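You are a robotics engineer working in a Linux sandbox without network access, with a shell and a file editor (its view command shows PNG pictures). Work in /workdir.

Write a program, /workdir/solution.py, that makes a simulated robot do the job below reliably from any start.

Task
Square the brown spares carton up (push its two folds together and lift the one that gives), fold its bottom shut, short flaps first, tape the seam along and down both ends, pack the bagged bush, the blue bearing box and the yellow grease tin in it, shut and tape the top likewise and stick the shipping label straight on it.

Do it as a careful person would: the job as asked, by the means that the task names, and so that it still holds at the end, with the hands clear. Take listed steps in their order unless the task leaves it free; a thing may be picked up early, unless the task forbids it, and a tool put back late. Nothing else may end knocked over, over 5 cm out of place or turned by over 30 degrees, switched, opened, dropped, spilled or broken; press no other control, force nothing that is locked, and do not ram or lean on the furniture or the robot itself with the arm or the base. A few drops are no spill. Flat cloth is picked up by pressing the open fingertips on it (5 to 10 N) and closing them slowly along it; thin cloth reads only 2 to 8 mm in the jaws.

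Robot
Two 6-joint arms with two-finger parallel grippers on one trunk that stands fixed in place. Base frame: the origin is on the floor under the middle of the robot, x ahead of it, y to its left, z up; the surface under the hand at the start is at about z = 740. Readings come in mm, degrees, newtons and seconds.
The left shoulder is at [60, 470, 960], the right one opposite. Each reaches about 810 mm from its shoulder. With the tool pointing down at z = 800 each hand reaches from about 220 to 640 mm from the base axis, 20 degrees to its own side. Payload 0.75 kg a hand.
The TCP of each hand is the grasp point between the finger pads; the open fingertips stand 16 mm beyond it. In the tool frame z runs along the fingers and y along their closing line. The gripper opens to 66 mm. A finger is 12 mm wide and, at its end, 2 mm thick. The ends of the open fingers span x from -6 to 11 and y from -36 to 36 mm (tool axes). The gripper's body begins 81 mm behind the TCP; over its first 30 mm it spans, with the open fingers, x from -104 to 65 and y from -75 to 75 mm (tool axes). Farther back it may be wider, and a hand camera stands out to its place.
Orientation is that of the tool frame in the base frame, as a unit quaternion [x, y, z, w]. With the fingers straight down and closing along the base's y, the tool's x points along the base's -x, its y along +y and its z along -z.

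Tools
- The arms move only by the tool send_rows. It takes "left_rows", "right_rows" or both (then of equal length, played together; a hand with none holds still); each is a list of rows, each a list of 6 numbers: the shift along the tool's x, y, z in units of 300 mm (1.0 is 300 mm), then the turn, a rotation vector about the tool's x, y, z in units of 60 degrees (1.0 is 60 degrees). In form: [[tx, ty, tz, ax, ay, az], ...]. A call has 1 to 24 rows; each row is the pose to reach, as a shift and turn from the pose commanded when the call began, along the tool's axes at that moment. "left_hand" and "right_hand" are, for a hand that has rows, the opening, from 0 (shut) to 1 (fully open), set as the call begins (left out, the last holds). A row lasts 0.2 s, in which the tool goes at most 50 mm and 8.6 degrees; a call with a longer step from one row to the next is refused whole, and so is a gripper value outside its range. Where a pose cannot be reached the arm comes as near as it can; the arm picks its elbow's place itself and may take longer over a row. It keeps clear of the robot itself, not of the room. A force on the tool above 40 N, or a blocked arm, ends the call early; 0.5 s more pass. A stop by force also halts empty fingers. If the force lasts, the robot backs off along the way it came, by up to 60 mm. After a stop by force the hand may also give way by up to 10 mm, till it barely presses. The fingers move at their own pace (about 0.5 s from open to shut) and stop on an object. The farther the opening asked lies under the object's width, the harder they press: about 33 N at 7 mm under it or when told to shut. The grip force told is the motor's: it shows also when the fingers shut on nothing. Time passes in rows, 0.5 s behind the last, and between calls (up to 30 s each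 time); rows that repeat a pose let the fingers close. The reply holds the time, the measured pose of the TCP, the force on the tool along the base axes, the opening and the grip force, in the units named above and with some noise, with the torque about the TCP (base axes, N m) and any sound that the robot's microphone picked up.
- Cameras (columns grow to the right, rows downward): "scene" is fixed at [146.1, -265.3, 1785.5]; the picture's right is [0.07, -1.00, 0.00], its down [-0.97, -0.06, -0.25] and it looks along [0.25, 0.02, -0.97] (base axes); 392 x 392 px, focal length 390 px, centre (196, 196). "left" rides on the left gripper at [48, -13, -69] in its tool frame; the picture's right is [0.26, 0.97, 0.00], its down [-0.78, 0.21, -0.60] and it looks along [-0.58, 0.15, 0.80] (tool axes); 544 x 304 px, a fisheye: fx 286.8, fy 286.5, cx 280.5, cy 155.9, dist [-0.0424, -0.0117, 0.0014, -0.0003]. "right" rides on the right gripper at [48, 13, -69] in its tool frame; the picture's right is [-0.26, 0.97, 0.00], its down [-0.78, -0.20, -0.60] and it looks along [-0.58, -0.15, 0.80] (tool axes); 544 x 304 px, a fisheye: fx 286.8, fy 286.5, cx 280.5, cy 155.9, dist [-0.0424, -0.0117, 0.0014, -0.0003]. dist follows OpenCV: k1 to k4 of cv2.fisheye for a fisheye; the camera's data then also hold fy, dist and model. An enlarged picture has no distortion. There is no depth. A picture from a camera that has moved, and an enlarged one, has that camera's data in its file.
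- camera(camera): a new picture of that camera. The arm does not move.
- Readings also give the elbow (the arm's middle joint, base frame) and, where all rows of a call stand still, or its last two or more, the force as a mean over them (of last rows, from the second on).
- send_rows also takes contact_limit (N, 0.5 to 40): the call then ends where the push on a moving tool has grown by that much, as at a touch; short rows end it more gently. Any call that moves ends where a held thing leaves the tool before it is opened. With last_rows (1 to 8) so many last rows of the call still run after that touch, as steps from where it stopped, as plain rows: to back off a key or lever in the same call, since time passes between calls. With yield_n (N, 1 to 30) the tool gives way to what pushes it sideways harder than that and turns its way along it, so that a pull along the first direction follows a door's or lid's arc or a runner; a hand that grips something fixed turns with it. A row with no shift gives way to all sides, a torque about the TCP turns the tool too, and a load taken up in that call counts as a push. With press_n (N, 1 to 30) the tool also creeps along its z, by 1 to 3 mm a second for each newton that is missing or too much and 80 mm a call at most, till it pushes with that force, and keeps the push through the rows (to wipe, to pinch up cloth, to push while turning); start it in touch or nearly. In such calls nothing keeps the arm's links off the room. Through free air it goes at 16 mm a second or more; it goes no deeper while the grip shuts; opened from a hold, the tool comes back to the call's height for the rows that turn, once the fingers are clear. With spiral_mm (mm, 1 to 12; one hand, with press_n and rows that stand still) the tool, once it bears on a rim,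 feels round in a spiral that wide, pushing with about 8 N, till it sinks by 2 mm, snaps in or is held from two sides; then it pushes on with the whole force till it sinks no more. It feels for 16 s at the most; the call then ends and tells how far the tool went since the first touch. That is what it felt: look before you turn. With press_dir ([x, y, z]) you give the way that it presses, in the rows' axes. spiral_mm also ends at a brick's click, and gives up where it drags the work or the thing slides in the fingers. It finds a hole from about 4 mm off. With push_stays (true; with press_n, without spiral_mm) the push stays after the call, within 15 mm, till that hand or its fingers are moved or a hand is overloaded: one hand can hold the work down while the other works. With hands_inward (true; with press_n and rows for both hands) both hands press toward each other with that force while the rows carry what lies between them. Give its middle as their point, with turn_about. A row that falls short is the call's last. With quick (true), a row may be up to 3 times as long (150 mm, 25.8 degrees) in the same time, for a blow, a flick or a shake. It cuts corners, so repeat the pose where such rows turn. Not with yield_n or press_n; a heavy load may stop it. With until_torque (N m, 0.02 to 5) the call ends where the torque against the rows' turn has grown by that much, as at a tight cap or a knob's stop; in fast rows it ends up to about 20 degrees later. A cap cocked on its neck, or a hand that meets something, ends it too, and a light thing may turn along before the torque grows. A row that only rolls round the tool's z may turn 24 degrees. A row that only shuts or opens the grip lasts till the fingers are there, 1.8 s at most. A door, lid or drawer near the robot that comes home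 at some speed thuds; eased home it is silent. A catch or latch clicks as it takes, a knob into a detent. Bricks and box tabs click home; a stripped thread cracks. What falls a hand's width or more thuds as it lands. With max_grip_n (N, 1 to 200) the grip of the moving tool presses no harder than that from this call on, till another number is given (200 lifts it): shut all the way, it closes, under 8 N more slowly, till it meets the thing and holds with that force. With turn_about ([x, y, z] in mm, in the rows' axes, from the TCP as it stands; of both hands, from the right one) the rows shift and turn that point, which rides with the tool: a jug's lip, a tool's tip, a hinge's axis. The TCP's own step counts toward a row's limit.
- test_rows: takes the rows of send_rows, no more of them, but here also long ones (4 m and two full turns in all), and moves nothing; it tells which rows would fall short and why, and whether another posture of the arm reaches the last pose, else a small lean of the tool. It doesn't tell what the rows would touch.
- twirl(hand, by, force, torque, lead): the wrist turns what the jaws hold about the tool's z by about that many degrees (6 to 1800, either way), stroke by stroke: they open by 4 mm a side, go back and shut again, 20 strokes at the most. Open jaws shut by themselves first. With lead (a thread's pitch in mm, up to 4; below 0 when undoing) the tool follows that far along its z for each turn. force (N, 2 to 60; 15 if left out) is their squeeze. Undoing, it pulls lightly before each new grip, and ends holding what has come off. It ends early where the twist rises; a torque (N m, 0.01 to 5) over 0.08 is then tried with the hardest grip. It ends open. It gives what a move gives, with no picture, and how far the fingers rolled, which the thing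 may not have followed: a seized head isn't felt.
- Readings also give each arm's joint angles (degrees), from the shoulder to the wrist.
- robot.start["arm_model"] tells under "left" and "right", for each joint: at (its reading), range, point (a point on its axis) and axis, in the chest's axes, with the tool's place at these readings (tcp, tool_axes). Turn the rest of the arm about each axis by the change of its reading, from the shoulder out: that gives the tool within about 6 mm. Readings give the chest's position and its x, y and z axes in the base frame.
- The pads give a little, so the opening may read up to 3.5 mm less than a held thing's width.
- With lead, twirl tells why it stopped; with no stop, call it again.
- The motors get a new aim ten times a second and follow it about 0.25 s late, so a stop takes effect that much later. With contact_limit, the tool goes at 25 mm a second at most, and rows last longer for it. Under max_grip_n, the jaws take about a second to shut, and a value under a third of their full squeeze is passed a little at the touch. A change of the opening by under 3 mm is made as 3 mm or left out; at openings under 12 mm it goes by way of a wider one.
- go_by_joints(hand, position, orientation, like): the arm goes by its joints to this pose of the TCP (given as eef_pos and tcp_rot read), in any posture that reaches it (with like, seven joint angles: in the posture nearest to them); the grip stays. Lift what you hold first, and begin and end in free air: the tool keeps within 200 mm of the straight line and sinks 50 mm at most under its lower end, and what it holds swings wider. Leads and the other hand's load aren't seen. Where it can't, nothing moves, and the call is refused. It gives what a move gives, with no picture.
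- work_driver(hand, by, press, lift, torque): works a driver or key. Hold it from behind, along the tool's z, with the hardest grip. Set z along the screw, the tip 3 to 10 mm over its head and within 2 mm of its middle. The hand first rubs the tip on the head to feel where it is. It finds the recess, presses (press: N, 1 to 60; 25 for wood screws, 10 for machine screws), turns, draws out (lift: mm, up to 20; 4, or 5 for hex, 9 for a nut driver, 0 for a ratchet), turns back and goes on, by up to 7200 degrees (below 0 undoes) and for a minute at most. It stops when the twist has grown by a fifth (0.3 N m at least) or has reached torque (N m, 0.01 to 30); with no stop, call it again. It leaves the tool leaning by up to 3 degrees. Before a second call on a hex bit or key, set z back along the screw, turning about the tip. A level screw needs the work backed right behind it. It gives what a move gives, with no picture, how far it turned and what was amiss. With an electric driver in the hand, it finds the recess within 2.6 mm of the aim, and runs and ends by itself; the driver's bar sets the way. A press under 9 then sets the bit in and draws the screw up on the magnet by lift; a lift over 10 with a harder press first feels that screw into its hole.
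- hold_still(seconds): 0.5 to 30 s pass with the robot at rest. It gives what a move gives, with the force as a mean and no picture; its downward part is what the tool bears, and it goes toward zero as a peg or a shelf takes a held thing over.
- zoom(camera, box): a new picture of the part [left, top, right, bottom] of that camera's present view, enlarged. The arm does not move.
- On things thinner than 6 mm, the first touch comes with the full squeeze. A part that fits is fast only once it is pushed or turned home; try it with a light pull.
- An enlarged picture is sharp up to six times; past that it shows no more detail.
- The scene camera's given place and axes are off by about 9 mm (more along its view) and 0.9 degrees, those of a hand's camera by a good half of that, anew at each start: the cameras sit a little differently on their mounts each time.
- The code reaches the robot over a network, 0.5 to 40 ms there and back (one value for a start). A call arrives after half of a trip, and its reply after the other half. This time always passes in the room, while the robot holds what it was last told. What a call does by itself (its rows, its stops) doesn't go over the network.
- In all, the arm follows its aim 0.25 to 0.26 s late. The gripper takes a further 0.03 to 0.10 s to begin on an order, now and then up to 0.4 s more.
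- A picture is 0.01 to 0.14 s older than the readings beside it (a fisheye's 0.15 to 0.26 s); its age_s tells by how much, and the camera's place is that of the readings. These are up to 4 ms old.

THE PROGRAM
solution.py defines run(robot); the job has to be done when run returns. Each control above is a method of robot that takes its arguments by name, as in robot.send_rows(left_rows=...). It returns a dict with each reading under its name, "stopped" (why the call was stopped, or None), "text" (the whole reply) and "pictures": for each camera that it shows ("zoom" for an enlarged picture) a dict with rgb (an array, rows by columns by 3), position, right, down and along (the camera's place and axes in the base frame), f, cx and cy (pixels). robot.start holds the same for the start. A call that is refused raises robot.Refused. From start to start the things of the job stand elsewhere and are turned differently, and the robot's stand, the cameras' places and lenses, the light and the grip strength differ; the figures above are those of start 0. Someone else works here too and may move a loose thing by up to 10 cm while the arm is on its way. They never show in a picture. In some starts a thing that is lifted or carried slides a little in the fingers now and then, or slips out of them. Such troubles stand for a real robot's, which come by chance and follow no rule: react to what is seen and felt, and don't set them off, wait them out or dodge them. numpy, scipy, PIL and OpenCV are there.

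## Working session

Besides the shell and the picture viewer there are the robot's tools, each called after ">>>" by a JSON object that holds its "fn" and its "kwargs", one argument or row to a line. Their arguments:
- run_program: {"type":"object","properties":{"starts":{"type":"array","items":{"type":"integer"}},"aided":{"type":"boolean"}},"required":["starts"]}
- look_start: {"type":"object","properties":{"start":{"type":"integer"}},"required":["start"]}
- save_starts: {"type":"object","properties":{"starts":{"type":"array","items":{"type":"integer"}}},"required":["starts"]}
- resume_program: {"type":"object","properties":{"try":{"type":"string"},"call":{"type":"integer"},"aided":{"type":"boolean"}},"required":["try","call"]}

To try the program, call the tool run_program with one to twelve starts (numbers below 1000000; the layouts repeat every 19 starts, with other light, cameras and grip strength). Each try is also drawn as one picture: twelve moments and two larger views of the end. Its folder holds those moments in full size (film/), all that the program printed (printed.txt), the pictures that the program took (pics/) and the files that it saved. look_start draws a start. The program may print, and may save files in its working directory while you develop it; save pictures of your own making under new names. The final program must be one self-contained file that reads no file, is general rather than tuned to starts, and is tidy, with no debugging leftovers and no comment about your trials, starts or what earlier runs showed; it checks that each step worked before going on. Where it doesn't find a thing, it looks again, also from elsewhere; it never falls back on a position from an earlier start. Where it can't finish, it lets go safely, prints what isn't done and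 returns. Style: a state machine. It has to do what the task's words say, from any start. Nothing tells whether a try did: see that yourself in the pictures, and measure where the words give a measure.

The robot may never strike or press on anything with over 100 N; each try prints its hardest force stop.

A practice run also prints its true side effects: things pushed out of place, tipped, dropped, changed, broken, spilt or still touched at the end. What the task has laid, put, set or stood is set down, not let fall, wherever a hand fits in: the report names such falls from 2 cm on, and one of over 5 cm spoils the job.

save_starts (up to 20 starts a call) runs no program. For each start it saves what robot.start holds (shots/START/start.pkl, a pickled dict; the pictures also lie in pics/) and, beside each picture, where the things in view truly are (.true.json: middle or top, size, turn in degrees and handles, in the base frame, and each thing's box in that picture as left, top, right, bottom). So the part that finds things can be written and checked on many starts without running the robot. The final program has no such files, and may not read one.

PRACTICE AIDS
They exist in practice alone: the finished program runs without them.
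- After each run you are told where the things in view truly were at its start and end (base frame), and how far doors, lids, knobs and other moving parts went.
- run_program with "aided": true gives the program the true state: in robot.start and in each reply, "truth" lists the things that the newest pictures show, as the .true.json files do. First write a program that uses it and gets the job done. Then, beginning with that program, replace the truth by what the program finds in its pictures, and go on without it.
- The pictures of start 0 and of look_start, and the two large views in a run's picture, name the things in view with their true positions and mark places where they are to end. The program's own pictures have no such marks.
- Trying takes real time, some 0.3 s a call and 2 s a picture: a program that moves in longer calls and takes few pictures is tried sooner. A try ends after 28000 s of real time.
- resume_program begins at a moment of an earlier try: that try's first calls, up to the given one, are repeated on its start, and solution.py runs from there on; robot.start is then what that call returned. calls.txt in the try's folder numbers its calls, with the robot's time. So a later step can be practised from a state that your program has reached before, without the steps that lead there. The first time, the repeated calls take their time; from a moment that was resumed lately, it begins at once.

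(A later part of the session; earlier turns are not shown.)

View /workdir/tmp/a.png

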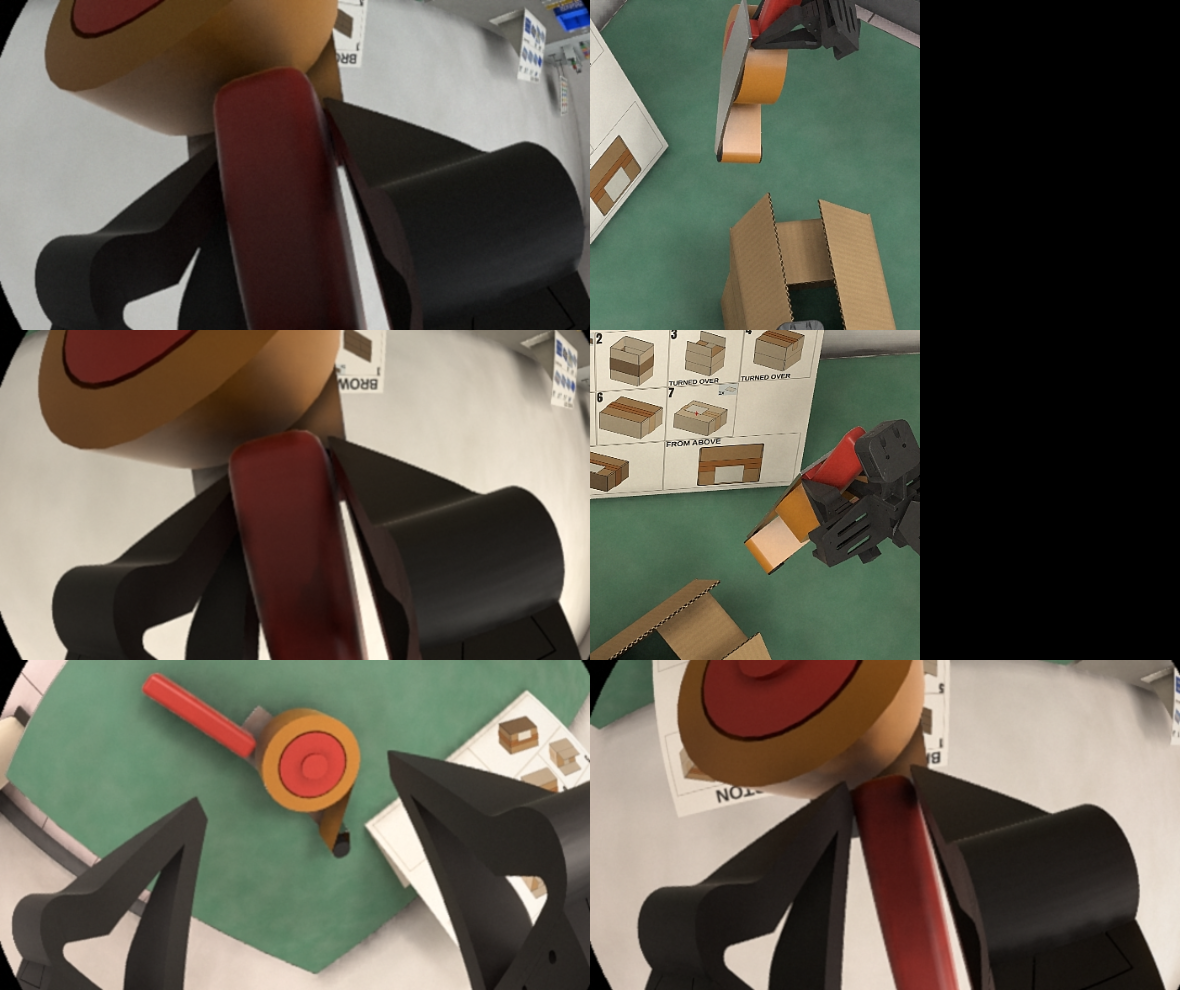

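```bash
cd /workdir; wc -l dev/p*_*.py; cat dev/p2_arm.py
```

```text
    94 dev/p1_geo.py
   263 dev/p2_arm.py
   209 dev/p3_see.py
   172 dev/p4_plan.py
   127 dev/p5_cal.py
   177 dev/p6_find.py
   416 dev/p7_act.py
   292 dev/p8_tool.py
   498 dev/p9_job.py
  2248 total

# ---------------------------------------------------------------- arms

SHOULDER = {'left': V(60, 470, 960), 'right': V(60, -470, 960)}
SIGN = {'left': -1, 'right': 1}
UPPER, ELBOW_OFFSET, FORE, WRIST = 305.9, 11.23, 300.0, 199.7
LIMITS = V([-175, 175], [-104, 70], [2, 178], [-175, 175], [-105, 126], [-175, 175])
FRICTION = V(0.08, 0.74, 0.42, 0.16, 0.2, 0.16)  # degrees by which a joint trails its command
STIFFNESS = V(84, 280, 230, 60, 96, 12)  # N m per radian
NO_PUSH, NO_LOAD = np.zeros(3), np.zeros((0, 4))


class Trouble(Exception):
    """A step did not work out."""


def expect(condition, trouble):
    if not condition:
        raise Trouble(trouble)


def links(hand, q):
    """Poses of the shoulder, the elbow, the forearm's end, the wrist and the TCP."""
    s = SIGN[hand]
    shoulder = shift(*SHOULDER[hand]) @ turn(z=s * q[0])
    elbow = shoulder @ turn(y=q[1] + ELBOW_OFFSET) @ shift(z=UPPER) @ turn(y=q[2] - ELBOW_OFFSET)
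    fore = elbow @ shift(z=FORE) @ turn(z=s * q[3])
    wrist = fore @ turn(y=q[4])
    return shoulder, elbow, fore, wrist, wrist @ turn(z=s * q[5]) @ shift(z=WRIST)


def forward(hand, q):
    return links(hand, q)[-1]


def inverse(hand, T):
    """Both elbow-up joint solutions for a TCP pose; none where it is out of reach."""
    s = SIGN[hand]
    w = T[:3, 3] - T[:3, 2] * WRIST - SHOULDER[hand]
    d = norm(w)
    if not 30 < d < UPPER + FORE - 0.5:
        return []
    azimuth, polar = bearing(w), bearing([w[2], norm(w[:2])])
    q2 = polar - np.degrees(np.arccos((UPPER ** 2 + d * d - FORE ** 2) / (2 * UPPER * d))) - ELBOW_OFFSET
    pitch = polar + np.degrees(np.arccos((FORE ** 2 + d * d - UPPER ** 2) / (2 * FORE * d)))
    M = (turn(z=azimuth) @ turn(y=pitch)).T @ T
    q4, q5, q6 = bearing(M[:2, 2]), np.degrees(np.arccos(np.clip(M[2, 2], -1, 1))), bearing([-M[2, 0], M[2, 1]])
    q = V(s * azimuth, q2, pitch - q2, s * q4, q5, s * q6)
    return [q, twin(q)]


def twin(q):
    """The other posture of the wrist that gives the same pose."""
    return V(*q[:3], wrap(q[3] + 180), -q[4], wrap(q[5] + 180))


def margin(q):
    return np.minimum(q - LIMITS[:, 0], LIMITS[:, 1] - q).min()


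def jacobian(hand, q):
    """TCP motion (m, rad; base axes) for each joint's motion (rad)."""
    shoulder, elbow, fore, wrist, tool = links(hand, q)
    s = SIGN[hand]
    axes = np.array([s * Z, shoulder[:3, 1], elbow[:3, 1], s * fore[:3, 2], fore[:3, 1], s * tool[:3, 2]])
    pivots = np.array([T[:3, 3] for T in (shoulder, shoulder, elbow, fore, fore, fore)])
    return np.hstack([np.cross(axes, tool[:3, 3] - pivots) / 1000, axes]).T


def sag(q):
    """Degrees by which the joints sink under the arm's own weight."""
    upper, fore, tool = sin(q[1] + ELBOW_OFFSET), sin(q[1] + q[2]), forward('right', np.r_[0, q[1:]])[0, 2]
    return V(0, 1.1 * upper + 0.42 * fore + 0.4 * tool, 0.38 * fore + 0.35 * tool, 0, 0, 0)


class Arm:
    """One arm: its calibration, where it is, where it should be and what it was told."""

    def __init__(self, hand):
        self.hand = hand
        self.offset = np.zeros(6)  # true minus read joint angles
        self.base = np.zeros(3)  # true minus given place of the shoulder
        self.mount = np.zeros(6)  # true against given place of the camera
        self.read = self.goal = self.sent = None
        self.way = np.zeros(6)  # side of the friction on which each joint lies
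        self.trim = np.zeros(6)
        self.push = np.zeros(6)  # force and torque that the tool should exert
        self.load = NO_LOAD  # balls that fill what the hand carries, in the tool's frame

    @property
    def pose(self):
        return shift(*self.base) @ forward(self.hand, self.read + self.offset)

    @property
    def aim(self):
        return shift(*self.base) @ forward(self.hand, self.goal + self.offset)

    def solve(self, T, near=None, room=1.5):
        found = [q - self.offset for q in inverse(self.hand, shift(*-self.base) @ T)]
        if near is not None:
            found.sort(key=lambda q: np.abs(q - near).sum())
        return found[0] if found and margin(found[0]) > room else None

    def command(self, q, push):
        """The joint command that brings the soft arm to q while it exerts this push."""
        self.way = np.clip(self.way + 2 * (q - self.goal), -1, 1)
        self.goal, self.push = q, push
        bend = np.degrees(jacobian(self.hand, q).T @ push / STIFFNESS)
        sent = q - sag(q) + self.way * FRICTION + self.trim + bend
        return np.clip(sent, LIMITS[:, 0] + 0.3, LIMITS[:, 1] - 0.3)

    def rest(self):
        """After a stop the robot takes the measured pose as its command."""
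        self.goal, self.sent = self.read.copy(), self.read.copy()
        self.way, self.trim, self.push = np.zeros((3, 6))


class Rig:
    """The robot, moved and read in calibrated poses."""

    def __init__(self, robot):
        self.robot = robot
        self.reading = {}
        self.arm = {hand: Arm(hand) for hand in HANDS}
        self.scene_mount = np.zeros(6)
        self.scene_given = robot.start['pictures']['scene']
        self.balance = {camera: tint(data['rgb']) for camera, data in robot.start['pictures'].items()}
        self.note(robot.start)
        self.rest()

    def rest(self):
        for arm in self.arm.values():
            arm.rest()

    def note(self, reply):
        self.reading.update({k: v for k, v in reply.items() if k.startswith(HANDS)})
        for hand, arm in self.arm.items():
            arm.read = np.delete(V(*self.reading[hand + '_joint angles']), 2)
            if arm.sent is not None and abs(wrap(arm.read[3] - arm.sent[3])) > 90:
                arm.goal, arm.sent = twin(arm.goal), twin(arm.sent)
        return reply

    def order(self, control, commands, **arguments):
        """Call a control that brings the arms to these joint commands."""
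        try:
            reply = getattr(self.robot, control)(**arguments)
        except self.robot.Refused as refusal:
            for hand in commands:
                self.arm[hand].goal = self.arm[hand].read
            raise Trouble(f'the robot refused a move: {refusal}')
        for hand, q in commands.items():
            self.arm[hand].sent = q
        if self.note(reply)['stopped']:
            self.rest()
            raise Trouble(reply['stopped'])

    def pose(self, hand):
        return self.arm[hand].pose

    def aim(self, hand):
        return self.arm[hand].aim

    def force(self, hand):
        return V(*self.reading[hand + '_force'])

    def width(self, hand):
        return self.reading[hand + '_grip_width']

    def move(self, ways, step=40, swing=7, **options):
        """Go straight through each hand's poses."""
        ways = {hand: list(np.reshape(way, (-1, 4, 4))) for hand, way in ways.items()}
        count = max(map(len, ways.values()))
        ways = {hand: [self.aim(hand)] + way + way[-1:] * (count - len(way)) for hand, way in ways.items()}
        paths = {hand: [self.arm[hand].goal] for hand in ways}
        for i in range(count):
            legs = {hand: local(way[i], way[i + 1]) for hand, way in ways.items()}
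            rows = int(max(max(norm(leg[:3]) / step, norm(leg[3:]) / swing) for leg in legs.values())) + 1
            for hand, leg in legs.items():
                for j in range(1, rows + 1):
                    T = ways[hand][i] @ small(leg * j / rows)
                    q = self.arm[hand].solve(T, paths[hand][-1])
                    expect(q is not None, f'the {hand} hand cannot reach {T[:3, 3].round()}')
                    paths[hand].append(q)
        self.play({hand: path[1:] for hand, path in paths.items()}, **options)

    def play(self, paths, push=None, grip=None, **options):
        """Play joint paths; the pushes change evenly on the way, the grips at its start."""
        count = len(next(iter(paths.values())))
        joints = {}
        for hand, path in paths.items():
            arm = self.arm[hand]
            end = np.r_[push[hand], 0, 0, 0][:6] if hand in (push or {}) else arm.push
            pushes = np.linspace(arm.push, end, count + 1)[1:]
            joints[hand] = [arm.sent] + [arm.command(q, w) for q, w in zip(path, pushes)]
        rows = []
        for i in range(count):
            legs = [local(forward(hand, q[i]), forward(hand, q[i + 1])) for hand, q in joints.items()]
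            jolt = max(np.abs(q[i + 1] - q[i]).max() for q in joints.values())
            parts = int(max(jolt / 13, *(max(norm(leg[:3]) / 47, norm(leg[3:]) / 8.2) for leg in legs))) + 1
            rows += [{hand: q[i] + (q[i + 1] - q[i]) * (j + 1) / parts for hand, q in joints.items()}
                     for j in range(parts)]
        options.update({hand + '_hand': float(np.clip(mm / 66, 0, 1)) for hand, mm in (grip or {}).items()})
        for first in range(0, len(rows), 24):
            part = rows[first:first + 24]
            for hand in paths:
                start = forward(hand, self.arm[hand].sent)
                options[hand + '_rows'] = [(local(start, forward(hand, row[hand])) / np.repeat([300, 60], 3)).tolist()
                                           for row in part]
            self.order('send_rows', part[-1], **options)

    def stay(self, hands, rows=3, **options):
        self.play({hand: [self.arm[hand].goal] * rows for hand in hands}, **options)

    def settle(self, hands, within=1.5, tries=2):
        """Take up what the soft joints still lack."""
        for _ in range(tries):
            late = [hand for hand in hands if norm(local(self.pose(hand), self.aim(hand))[:3]) > within]
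            if not late:
                break
            for arm in (self.arm[hand] for hand in late):
                lack = arm.goal - arm.read
                arm.way = np.where(np.abs(lack) > 0.15, np.sign(lack), arm.way)
                arm.trim = np.clip(arm.trim + 0.8 * lack, -3, 3)
            self.stay(late, 2)

    def grip(self, openings, rows=4, **options):
        self.stay(openings, rows, grip=openings, **options)

    def jump(self, hand, q):
        """Go to these joint readings through free air; gently if the elbow is stretched, where haste reads as a blow."""
        arm = self.arm[hand]
        arm.trim = np.zeros(6)
        if min(q[2], arm.goal[2]) < 60 and (V(q[4], arm.goal[4]) * np.sign(q[4])).min() > 15:
            shares = (1 - cos(np.linspace(0, 180, int(np.abs(q - arm.goal).max() / 7) + 5)[1:])) / 2
            return self.play({hand: arm.goal + np.outer(shares, q - arm.goal)}, push={hand: NO_PUSH})
        sent = arm.command(q, np.zeros(6))
        told = forward(hand, sent)
        self.order('go_by_joints', {hand: sent}, hand=hand, position=told[:3, 3].tolist(), like=np.insert(sent, 2, 0).tolist(),
                   orientation=Rotation.from_matrix(told[:3, :3]).as_quat().tolist())

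    def picture(self, camera, data):
        view = View(data, self.balance[camera])
        if camera == 'scene':
            seat = View(self.scene_given).pose
            view.pose = seat @ small(self.scene_mount) @ inv(seat) @ view.pose
        else:
            arm = self.arm[camera]
            view.on_tool = inv(forward(camera, arm.read)) @ view.pose
            view.joints = arm.read
            view.pose = arm.pose @ remount(view.on_tool, arm.mount)
        return view

    def see(self, camera):
        return self.picture(camera, self.note(self.robot.camera(camera=camera))['pictures'][camera])

    def look(self, point, size):
        """An enlarged scene picture of about this many mm round a point."""
        whole = self.picture('scene', self.scene_given)
        half = min(size / 2 * whole.f[0] / norm(point - whole.pose[:3, 3]), whole.centre.min() - 1)
        u = np.clip(whole.project(point), half, 2 * whole.centre - half)
        reply = self.robot.zoom(camera='scene', box=np.r_[u - half, u + half].tolist())
        return self.picture('scene', reply['pictures']['zoom'])
```

```bash
cd /workdir; cat dev/p7_act.py
```

```text
# ---------------------------------------------------------------- squaring the carton
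# The flat carton's frame lies on the table under its front wall's middle. Its folds are at y = 120 and y = -290.

SIDE = {'left': 1, 'right': -1}
LEFT_FOLD, RIGHT_FOLD = LENGTH / 2, -LENGTH / 2 - WIDTH
FOLD_FINGER = V(-5.4, 0, 5)  # where the right hand's fingers meet their fold
ELBOW_ROOM = 14.0  # the least gap between a loose thing and the work
OVERBEND = 135.0  # the corner angle from which the carton springs back to square


def tips_at(point, along, closing):
    """The pose whose fingertips have their middle at the point."""
    return facing(point, along, closing) @ shift(-3, 0, -16)


def flat_frame(place):
    return level(*place[:2], TABLE, place[2])


def tube_block(place, angle):
    low, high = -LENGTH / 2 - WIDTH * max(cos(angle), 0), LENGTH / 2 - WIDTH * min(cos(angle), 0)
    height = WIDTH * sin(angle) + 2 * CARD
    return block(flat_frame(place) @ shift(0, (low + high) / 2, height / 2), 2 * OPEN_END, high - low + 2 * CARD, height)


def stop_at(flat, y, z, lean=24):
    """The left fingertips as a stop for the left fold."""
    return flat @ shift(0, y, z) @ turn(x=-lean) @ turn(z=-90) @ DOWN @ shift(2, 0, -16)


def pusher_at(flat, y, z, lean=0):
    """The right fingers against the right fold."""
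    return flat @ shift(0, y, z) @ turn(x=lean) @ turn(z=90) @ DOWN @ shift(*-FOLD_FINGER)


def pusher_on_arc(flat, angle):
    """The right fingers against the right fold of the carton that is open by this angle."""
    return pusher_at(flat, -LENGTH / 2 - WIDTH * cos(angle), WIDTH * sin(angle) + 2 * CARD,
                     np.interp(angle, [40, 80, 110, OVERBEND], [0, -25, -25, -30]))


def squaring_ways(flat, slide):
    """Each hand's way in outline, where the half open carton is slid this far to the right."""
    pushed, slid = flat @ shift(y=8), flat @ shift(y=8 - slide)
    return {'left': [stop_at(flat, LEFT_FOLD + 25, 140), stop_at(flat, LEFT_FOLD + 5, 12), stop_at(pushed, LEFT_FOLD, 8),
                     stop_at(slid, LEFT_FOLD, 8, 35), stop_at(slid, LEFT_FOLD, 11, 50), stop_at(slid, LEFT_FOLD + 70, 90, 50)],
            'right': [pusher_at(flat, RIGHT_FOLD - 25, 180), pusher_at(flat, RIGHT_FOLD - 12, 14), pusher_on_arc(pushed, 45),
                      *(pusher_on_arc(slid, angle) for angle in (45, 80, 110, OVERBEND))]}


def squaring_sweep(place, slide):
    """Balls that fill the room which carton and hands take in the squaring."""
    flat, slid = flat_frame(place), flat_frame(place) @ shift(y=8 - slide)
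    frames = [(flat, FLAT), (flat @ shift(y=8), 45), (slid, 45), (slid, 90), (slid, OVERBEND)]
    ways = squaring_ways(flat, slide)
    return np.vstack([carried(frame @ TUBES[angle][0], TUBES[angle][1]) for frame, angle in frames]
                     + [hand_hull(T, 36) for T in ways['left'][1:5] + ways['right'][1:2]])


TUBES = {angle: (shift(z=-TABLE) @ lying(0, 0, 0, angle), skin(panels(angle).reshape(4, 2, 3, 4, 3)[:, 1].reshape(-1, 4, 3), 45))
         for angle in (FLAT, 45, 90, OVERBEND)}


def drag_sweep(place, goal):
    pose, points = TUBES[FLAT]
    return np.vstack([carried(flat_frame(place + (goal - place) * t) @ pose, points) for t in (0.2, 0.4, 0.6, 0.8)])


def plan_squaring(rig, place, table, blocks, loose):
    """Where the flat carton has to be dragged for the squaring, and how far it is then slid when half open.

    The loose things (each with a price and its blocks) can be moved out of the way."""
    blocks, pose, points = [TRUNK, *blocks], *TUBES[FLAT]
    at_first = min(gap(carried(flat_frame(place) @ pose, points), blocks), 15)
    options = []
    for goal in [place] + [V(*goal) for goal in itertools.product(range(300, 441, 15), range(-265, -39, 15), {0, 10, place[2]})]:
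        flat = flat_frame(goal)
        if (norm((apply(flat, Y * LEFT_FOLD) - SHOULDER['left'])[:2]) < 655 and inside(table, carried(flat @ pose, points)).min() > -25
                and gap(drag_sweep(place, goal), blocks) > at_first - 5):
            effort = 40 * (goal is not place) + norm(goal[:2] - place[:2]) / 3 + 15 * (abs(goal[2] - place[2]) > 3) + abs(goal[2] - place[2])
            options += [(effort + slide / 4, goal, slide) for slide in (0, 45, 90, 135)]
    best = np.inf, None
    for cost, goal, slide in sorted(options, key=lambda option: option[0]):
        if cost > best[0] - 28:
            break
        sweep = squaring_sweep(goal, slide)
        room = gap(sweep, blocks)
        cost += 3 * max(0, 25 - room) + sum(price for price, parts in loose if gap(sweep, parts) < ELBOW_ROOM)
        if room > 6 and cost < best[0] - 28:
            cost += sum(rate(rig.arm[hand], way, blocks, 36)[0] for hand, way in squaring_ways(flat_frame(goal), slide).items()) / 2
            if cost < best[0]:
                best = cost, (goal, slide)
                note = round(room), round(cost)  # DEV
    expect(best[1], 'there is no room to square the carton')
    say('PLAN', place, '->', *best[1], 'room, cost', note)  # DEV
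    return best[1]


def drag_flat(rig, place, goal, blocks):
    """Press the right fingertips on the flat carton and draw it to the goal; to turn it, the left ones help."""
    start, end = flat_frame(place), flat_frame(place + (goal - place) * 1.08)
    options = {'right': [(0, -WIDTH / 2, lean, 0) for lean in (0, 20)]}
    if abs(goal[2] - place[2]) > 3:
        options = {'left': itertools.product((0, -70), (75, 25), (30, 42, 54), (-65,)), 'right': [(0, -190, lean, 0) for lean in (0, 20)]}

    def make(x, y, lean, toward, flip):
        tips = shift(x, y) @ turn(z=toward) @ tips_at(Z * (12 + 5 * sin(lean)), V(sin(lean), 0, -cos(lean)), flip * Y)
        return [shift(z=z) @ frame @ tips for frame, z in ((start, 80), (start, 15), (start, 0), (end, 0), (end, 20), (end, 80))]

    ways = {}
    for hand in options:
        option, q = choose(rig.arm[hand], make, [(*option, flip) for option in options[hand] for flip in (1, -1)], blocks)
        ways[hand] = make(*option)
        travel(rig, hand, q, blocks)
    rig.move({hand: way[1] for hand, way in ways.items()}, grip=dict.fromkeys(ways, 66))
    rig.move({hand: way[2] for hand, way in ways.items()}, step=6)
    rig.stay(ways, push=dict.fromkeys(ways, -8 * Z))
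    rig.move({hand: [way[3]] * 3 for hand, way in ways.items()}, step=8, swing=2)
    show(rig, 'dragged', ways)  # DEV
    rig.move({hand: way[4] for hand, way in ways.items()}, step=8, push=dict.fromkeys(ways, NO_PUSH))
    rig.move({hand: way[5] for hand, way in ways.items()})


def pop_open(rig, flat):
    """Push the flat carton's folds together and lift the right one; returns its frame as the fingers felt it."""
    def corner(hand):
        return apply(inv(flat) @ rig.pose(hand), V(-2, 0, 16) if hand == 'left' else FOLD_FINGER)

    def together(force, down):
        return {hand: flat[:3, :3] @ V(0, -SIDE[hand] * force, -down[i]) for i, hand in enumerate(HANDS)}

    rig.move({'left': stop_at(flat, LEFT_FOLD + 5, 14), 'right': pusher_at(flat, RIGHT_FOLD - 12, 24)}, step=25, grip=dict.fromkeys(HANDS, 36))
    rig.settle(HANDS)
    rig.move({'left': stop_at(flat, LEFT_FOLD + 5, 2), 'right': pusher_at(flat, RIGHT_FOLD - 12, 14)}, step=4)
    floor = min(corner('left')[2] - 1, 5)
    rig.move({'left': stop_at(flat, LEFT_FOLD + 5, floor), 'right': pusher_at(flat, RIGHT_FOLD + 13, 14)}, step=4, push={'left': -6 * Z})
    left, right = (corner(hand)[1] for hand in HANDS)
    say('   folds', corner('left'), corner('right'))  # DEV
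    rig.move({'left': [stop_at(flat, left, floor)] * 4, 'right': pusher_at(flat, right, 14)}, push=together(8, (6, 0)))
    rig.move({'right': pusher_at(flat, right, 28)}, step=6)
    rig.stay(HANDS, 6, push=together(20, (7, 1)))
    say('   20N', corner('left'), corner('right'))  # DEV
    rig.move({'right': pusher_at(flat, right + 3, 74)}, step=6)
    for force in (24, 27, 30):
        say('   up', corner('left'), corner('right'))  # DEV
        if corner('left')[1] - corner('right')[1] < left - right - 13:
            return flat @ shift(y=right - RIGHT_FOLD)
        rig.stay(HANDS, 2, push=together(force, (6, force / 7)))
    raise Trouble('neither fold of the carton gives')


def square_carton(rig, place, angle, slide, blocks):
    """Open the carton that lies at this corner angle and bend it past square, so that it stays; returns its new place."""
    flat = flat_frame(place)
    for hand, way in squaring_ways(flat, slide).items():
        travel(rig, hand, choose(rig.arm[hand], lambda: way, [()], blocks, 36)[1], blocks + [tube_block(place, angle)])

    def toward(force, down=0):
        return flat[:3, :3] @ V(0, force, -down)

    def arc(first, last):
        return [pusher_on_arc(flat, a) for a in np.linspace(first, last, int(abs(last - first) / 7) + 2)[1:]]

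    if angle < 15:
        flat, angle = pop_open(rig, flat), 25
        rig.move({'left': [rig.aim('left')] * 2, 'right': pusher_on_arc(flat, angle)}, push={'left': toward(-5, 6), 'right': toward(5, 1)})
    else:
        low = shift(z=-20) @ pusher_on_arc(flat, angle)
        rig.move({'left': stop_at(flat, LEFT_FOLD + 8, 10), 'right': shift(*toward(-30)) @ low}, step=20, grip=dict.fromkeys(HANDS, 36))
        rig.move({'left': stop_at(flat, LEFT_FOLD, 6), 'right': low}, step=8)
    middle = max(angle, 45)
    rig.move({'left': stop_at(flat, LEFT_FOLD, 6), 'right': arc(angle, middle)}, step=15, push={'left': toward(-2), 'right': toward(2)})
    flat = flat @ shift(y=-slide)
    rig.move({'left': stop_at(flat, LEFT_FOLD, 8, 35), 'right': pusher_on_arc(flat, middle)}, step=12)
    rig.move({'left': stop_at(flat, LEFT_FOLD, 11, 50), 'right': pusher_on_arc(flat, max(middle, 65))}, step=12, push={'left': toward(-3), 'right': toward(3)})
    rig.move({'right': arc(max(middle, 65), 98)}, step=15, push={'right': toward(3, 2)})
    rig.stay(['right'], push={'right': toward(3, 9)})
    show(rig, '98')  # DEV
    rig.move({'left': stop_at(flat, LEFT_FOLD + 70, 90, 50)}, step=20, push={'left': NO_PUSH})
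    travel(rig, 'left', parked(rig.arm['left']), blocks + [tube_block(V(*flat[:2, 3], place[2]), 98)])
    show(rig, 'alone', ['right'])  # DEV
    rig.move({'right': arc(98, OVERBEND)}, step=15, push={'right': toward(1, 5)})
    show(rig, '135', ['right'])  # DEV
    rig.stay(['right'], 6, push={'right': toward(14, 24)})
    show(rig, 'pressed', ['right'])  # DEV
    rig.stay(['right'], push={'right': toward(1, 3)})
    rig.move({'right': arc(OVERBEND, 45)}, step=12, push={'right': NO_PUSH})
    return V(*flat[:2, 3], place[2])


# ---------------------------------------------------------------- handling the squared carton

# x, y and yaw of stances at which the left hand reaches the far flap and the right one the seam's left end; the best first
STANCES = [(355, -185, 29), (370, -185, 30), (350, -205, 27), (338, -195, 26), (385, -185, 31), (375, -165, 32), (365, -215, 31),
           (335, -200, 23), (400, -180, 32), (322, -200, 23), (325, -215, 21)]
STANDING_UP, TURNING_OVER = ((OPEN_END, BACK, BACK), 90, (0, 30)), ((BACK, OPEN_END, SHUT_END), 180, (0, -30))  # see plan_turn
TURNING_JAWS = {'left': 0, 'right': 50}
TAG = {}  # DEV


def carton_block(stance, height):
    return block(stance @ shift(z=height / 2), 2 * BACK, 2 * END, height)


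def open_carton(stance, height):
    """The walls with their upright flaps, as obstacles."""
    middle = stance @ shift(z=height / 2)
    return [block(middle @ shift(*side * V(x, y)), *size, height) for side in (1, -1)
            for x, y, size in (((WIDTH + CARD) / 2, 0, (CARD, LENGTH)), (0, (LENGTH + CARD) / 2, (WIDTH, CARD)))]


def work_room(stance):
    """Points that fill the room which the work at the standing carton takes on the table."""
    return grid(stance @ shift(z=20), 2 * BACK + 30, 2 * END + 110, 20).reshape(-1, 3)


def plan_stance(rig, table, blocks):
    """Where the carton should stand, so that it has room and the hands can turn it."""
    best = np.inf, None
    for rank, (x, y, yaw) in enumerate(STANCES):
        stance = level(x, y, TABLE, yaw)
        points = grid(stance @ shift(z=50), 2 * BACK, 2 * END, 11).reshape(-1, 3)
        cost = (3 * rank + 3 * max(0, 30 - gap(points, [TRUNK, *blocks])) + 3 * max(0, 15 - gap(work_room(stance), blocks))
                + 1.5 * max(0, 10 - inside(table, points).min()))
        for start, turning in ((level(x - 15, y - 50), STANDING_UP), (stance, TURNING_OVER)):
            if cost < best[0]:
                cost += sum(entry[0] - 25 for entry in plan_turn(rig, start, stance, *turning, blocks).values()) / 2
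        if cost < best[0]:
            best = cost, stance
    expect(best[1] is not None, 'there is no room to stand the carton up')
    say('STANCE plan', best[1][:2, 3], round(heading(best[1])), round(best[0]))  # DEV
    return best[1]


def plan_turn(rig, start, end, extents, angle, spot, blocks):
    """For each hand the cost, the way and its first joints, to turn the carton about its length from one stance to another.

    The right hand's two fingertips turn it; the left hand's shut fingers roll along as its bearing.
    At the start the carton reaches this far back, down and up from its walls' middle;
    the hands take it at the spot, given as x and z from that middle."""
    back, down, up = extents
    points = skin(box_faces((-back, -END, -down), (back, END, up)))
    shares, swing = np.linspace(0, 1, max(int(abs(angle) / 15), 3) + 1), wrap(heading(end) - heading(start))
    frames = []
    for t in shares:
        T = level(*start[:2, 3] * (1 - t) + end[:2, 3] * t, 0, heading(start) + swing * t) @ turn(y=angle * t)
        T[2, 3] = TABLE - carried(T, points)[:, 2].min()
        frames.append(T)
    lifts = [next((lift for lift in range(20, 110, 10) if gap(carried(shift(z=lift) @ T, points), [TRUNK, *blocks]) > 12), 20) for T in frames]
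    lifts = np.maximum(ndimage.maximum_filter1d(lifts, 3) - 10, np.maximum(lifts, 20 + 10 * sin(180 * shares)))
    frames, shares = frames[:1] + [shift(z=lift) @ T for lift, T in zip(lifts, frames)] + frames[-1:], np.r_[0, shares, 1]

    def whole(hand, way):
        before, after = (shift(*frames[i][:3, 1] * SIDE[hand] * 25) @ way[i] for i in (0, -1))
        return [shift(z=70) @ before, before] + way + [after, shift(z=70) @ after]

    def bearing_way(lean, aside, roll):
        hand = turn(z=heading(start) + swing / 2 + aside) @ facing((0, 0, -2), V(0, -cos(lean), -sin(lean)), X)
        return whole('left', [shift(*apply(T, V(spot[0], END + 3 * sin(lean), spot[1]))) @ hand @ turn(z=roll - angle * t) @ shift(-3, 0, -16)
                              for T, t in zip(frames, shares)])

    def turning_way(roll, first, last, flip):
        leans = first + (last - first) * shares
        return whole('right', [T @ tips_at(V(spot[0], -END - 5 * abs(sin(lean)), spot[1]),
                                           Y * cos(lean) - V(sin(roll), 0, cos(roll)) * sin(lean), flip * V(cos(roll), 0, -sin(roll)))
                               for T, lean in zip(frames, leans)])

    if angle > 135:
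        turnings = [(roll, first, -last, flip) for roll in (0, -15, 15) for first, last in ((15, 25), (25, 30), (28, 36)) for flip in (1, -1)]
    else:
        turnings = [(roll - angle / 2, lean, lean, flip) for roll in (15, 0, -15, -28) for lean in (15, 23, 30) for flip in (1, -1)]
    plan = {}
    for hand, make, options in (('left', bearing_way, itertools.product((22, 30), (0, -15), range(0, 360, 45))), ('right', turning_way, turnings)):
        cost, option, q = best_of(rig.arm[hand], make, options, blocks, TURNING_JAWS[hand])
        plan[hand] = cost, make(*option), q
        TAG[hand] = option  # DEV
    return plan


def turn_carton(rig, start, end, extents, angle, spot, blocks):
    """Squeeze the carton by its end walls, turn it as planned and set it down."""
    plan, (back, down, up) = plan_turn(rig, start, end, extents, angle, spot, blocks), extents
    expect(all(q is not None for _, _, q in plan.values()), 'the arms find no clear way to turn the carton')
    say('CHOSE turn', *[(round(c), TAG[h], q.round()) for h, (c, w, q) in plan.items()])  # DEV
    ways = {hand: way for hand, (_, way, _) in plan.items()}
    rig.grip(TURNING_JAWS, 2)
    for hand in HANDS:
        travel(rig, hand, plan[hand][2], blocks + [block(start @ shift(z=(down + up) / 2), 2 * back, 2 * END, down + up)])

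    def squeeze(stance, force):
        return {hand: -SIDE[hand] * force * stance[:3, 1] for hand in HANDS}

    rig.move({hand: ways[hand][1] for hand in HANDS})
    rig.move({hand: ways[hand][2] for hand in HANDS}, step=8)
    rig.stay(HANDS, 4, push=squeeze(start, 14))
    show(rig, 'squeeze')  # DEV
    span = sum(SIDE[hand] * (rig.pose(hand) - rig.aim(hand))[:3, 3] @ start[:3, 1] for hand in HANDS)
    expect(abs(span) < 16, 'the hands do not feel the carton between them')
    rig.move({hand: ways[hand][3:-3] for hand in HANDS}, step=16, swing=4.5, push=squeeze(end, 14))
    show(rig, 'turned')  # DEV
    rig.move({hand: shift(z=-2) @ ways[hand][-3] for hand in HANDS}, step=6)
    rig.stay(HANDS, 2, push=squeeze(end, 0))
    rig.move({hand: ways[hand][-2:] for hand in HANDS}, step=20)


# ---------------------------------------------------------------- the flaps
# top is the height of the carton's upper face once its flaps are shut.

def short_flap(side, top, fold, radius):
    """A point on a short flap's outer face, and the way into that face."""
    normal = V(0, side * cos(fold), sin(fold))
    return V(0, side * (LENGTH / 2 - radius * sin(fold)), top - 2 * CARD + radius * cos(fold)) + CARD * normal, -normal


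def long_flap(side, top, fold, radius):
    """A point on a long flap's outer face, and the way into that face."""
    normal = V(side * cos(fold), 0, sin(fold))
    return V(side * (WIDTH / 2 - radius * sin(fold)), 0, top - CARD + radius * cos(fold)) + CARD * normal, -normal


def upright_flaps(stance, top):
    return [block(stance @ shift(side * (WIDTH + CARD) / 2, 0, top - CARD + FLAP / 2), CARD, LENGTH - 6, FLAP) for side in (1, -1)]


def fold_short_flaps(rig, stance, top, blocks):
    """Lay both short flaps over at once, so that their pushes cancel."""
    ways = {}
    rig.grip(dict.fromkeys(HANDS, 30), 2)
    for hand, side in SIDE.items():
        def make(lean, flip):
            points = [short_flap(side, top, fold, 70 - fold / 20)[0] + V(0, side * 5 * cos(fold), 5 * sin(lean) * sin(fold))
                      for fold in (-15, 10, 30, 50, 70, 90)]
            way = [stance @ tips_at(point, V(0, -side * sin(lean), -cos(lean)), flip * side * X) for point in points]
            return [shift(z=50) @ way[0]] + way + way[-2:1:-1] + [shift(*stance[:3, 1] * side * 30 + Z * 70) @ way[2]]

        option, q = choose(rig.arm[hand], make, [(30, 1), (40, 1), (50, 1), (15, -1), (25, -1), (35, -1)], blocks, 30)
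        ways[hand] = make(*option)
        travel(rig, hand, q, blocks + [carton_block(stance, top + FLAP)])

    def push(fold, force):
        return {hand: force * stance[:3, :3] @ short_flap(side, top, fold, 0)[1] for hand, side in SIDE.items()}

    rig.move({hand: ways[hand][1] for hand in HANDS})
    rig.move({hand: ways[hand][2] for hand in HANDS}, step=12, push=push(10, 3))
    rig.move({hand: ways[hand][3:7] for hand in HANDS}, step=13, push=push(90, 4.5))
    show(rig, 'shorts')  # DEV
    rig.move({hand: ways[hand][7:] for hand in HANDS}, step=30, push=push(0, 0))


def crease_short_flap(rig, stance, top, side, blocks):
    """Pinch a short flap against its wall with the right hand, so that it springs back only to level."""
    def pose(inner, opening, flip):
        return stance @ tips_at(V(0, inner[1] + side * (opening / 2 + 1), inner[2]), -Z, flip * Y)

    def make(flip):
        points = [short_flap(side, top, fold, 54)[0] for fold in (35, 50, 70, 90)]
        way = [pose(point, 66, flip) for point in [points[0] + 35 * Z] + points[1:]]
        way += [pose(V(0, side * (END + room - opening - 1), top - 2 * CARD - depth), opening, flip)
                for opening, room, depth in ((66, 4, 15), (48, 3, 26), (30, 1, 28), (11, 0, 28))]
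        return way + [way[-2], shift(z=140) @ way[-2]]

    option, q = choose(rig.arm['right'], make, [(1,), (-1,)], blocks)
    way = make(*option)
    travel(rig, 'right', q, blocks + [carton_block(stance, top + 33)] + upright_flaps(stance, top))
    rig.grip({'right': 66}, 2)
    rig.move({'right': way[1:5]}, step=10, push={'right': -5 * Z})
    show(rig, 'down', ['right'])  # DEV
    for T, opening, force in zip(way[5:8], (48, 30, 0), (5, 2, 0)):
        with suppress(Trouble):  # a flap that gives in the jaws counts as a lost load
            rig.move({'right': T}, step=6, grip={'right': opening}, push={'right': -force * Z})
    if rig.width('right') > 12:
        rig.grip({'right': 0})
    show(rig, 'pinch', ['right'])  # DEV
    pinched = rig.width('right')
    rig.move({'right': way[8:]}, step=20, grip={'right': 40})
    expect(4.5 < pinched < 13, 'the short flap was not pinched to its wall')


def fold_long_flaps(rig, stance, top, blocks):
    """Lay both long flaps over at once; the left hand ends holding both down."""
    def make(hand, lean):
        side = SIDE[hand]
        points = [long_flap(side, top, fold, radius)[0] + V(side * out, 30 - side * 20, 3 * sin(fold)) for fold, radius, out in
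                  ((-12, 78, 8), (10, 70, 8), (30, 62, 4), (50, 62, 2), (70, 63, 1), (90, 64, 0))]
        points.insert(0, points[0] + V(0, side * 20, 55))
        if hand == 'left':
            points += points[5:2:-1] + [V(x, y, top + z) for x, y, z in ((50, 70, 95), (14, 85, 80), (14, 85, 30), (0, 85, 3))]
        return [stance @ tips_at(point, V(0, -side * sin(lean), -cos(lean)), side * X) for point in points]

    ways, joints = choose_both(rig, make, {'left': [(43,), (48,), (55,)], 'right': [(48,), (55,)]}, blocks)
    rig.grip(dict.fromkeys(HANDS, 0), 2)
    for hand in HANDS:
        travel(rig, hand, joints[hand], blocks + [carton_block(stance, top + FLAP)])

    rig.move({hand: ways[hand][1] for hand in HANDS})
    extra = np.zeros(2)  # force that each soft arm needs besides, to keep up
    for i, fold in enumerate((10, 30, 50, 70, 90), 2):
        into = {hand: stance[:3, :3] @ long_flap(side, top, fold, 0)[1] for hand, side in SIDE.items()}
        for _ in range(3):
            rig.move({hand: ways[hand][i] for hand in HANDS}, step=12,
                     push={hand: (5 + fold / 30 + more) * into[hand] - 5 * cos(fold) * Z for hand, more in zip(HANDS, extra)})
            lag = V(*[(rig.aim(hand) - rig.pose(hand))[:3, 3] @ into[hand] for hand in HANDS])
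            say('   long', fold, 'lag', lag, 'extra', extra, *[apply(inv(stance) @ rig.pose(h), V(3, 0, 16)) - top * Z for h in HANDS])  # DEV
            extra = np.clip(extra + lag / 6, -1, 6)
            if lag.max() < 6:
                break
        expect(lag.max() < 14, 'a long flap does not go down')
    show(rig, 'longs')  # DEV
    rig.move({'left': ways['left'][7:12]}, step=25, push={'left': NO_PUSH})
    rig.move({'left': ways['left'][11:12] * 2 + ways['left'][12:]}, step=12, grip={'left': 66})
    rig.stay(['left'], push={'left': -12 * Z})
    rig.move({'right': shift(*stance[:3, :3] @ V(-50, -50, 80)) @ rig.aim('right')}, push={'right': NO_PUSH})
    show(rig, 'hold')  # DEV
    expect(abs(rig.pose('left')[2, 3] - rig.aim('left')[2, 3]) < 9, 'the long flaps do not lie flat')
```

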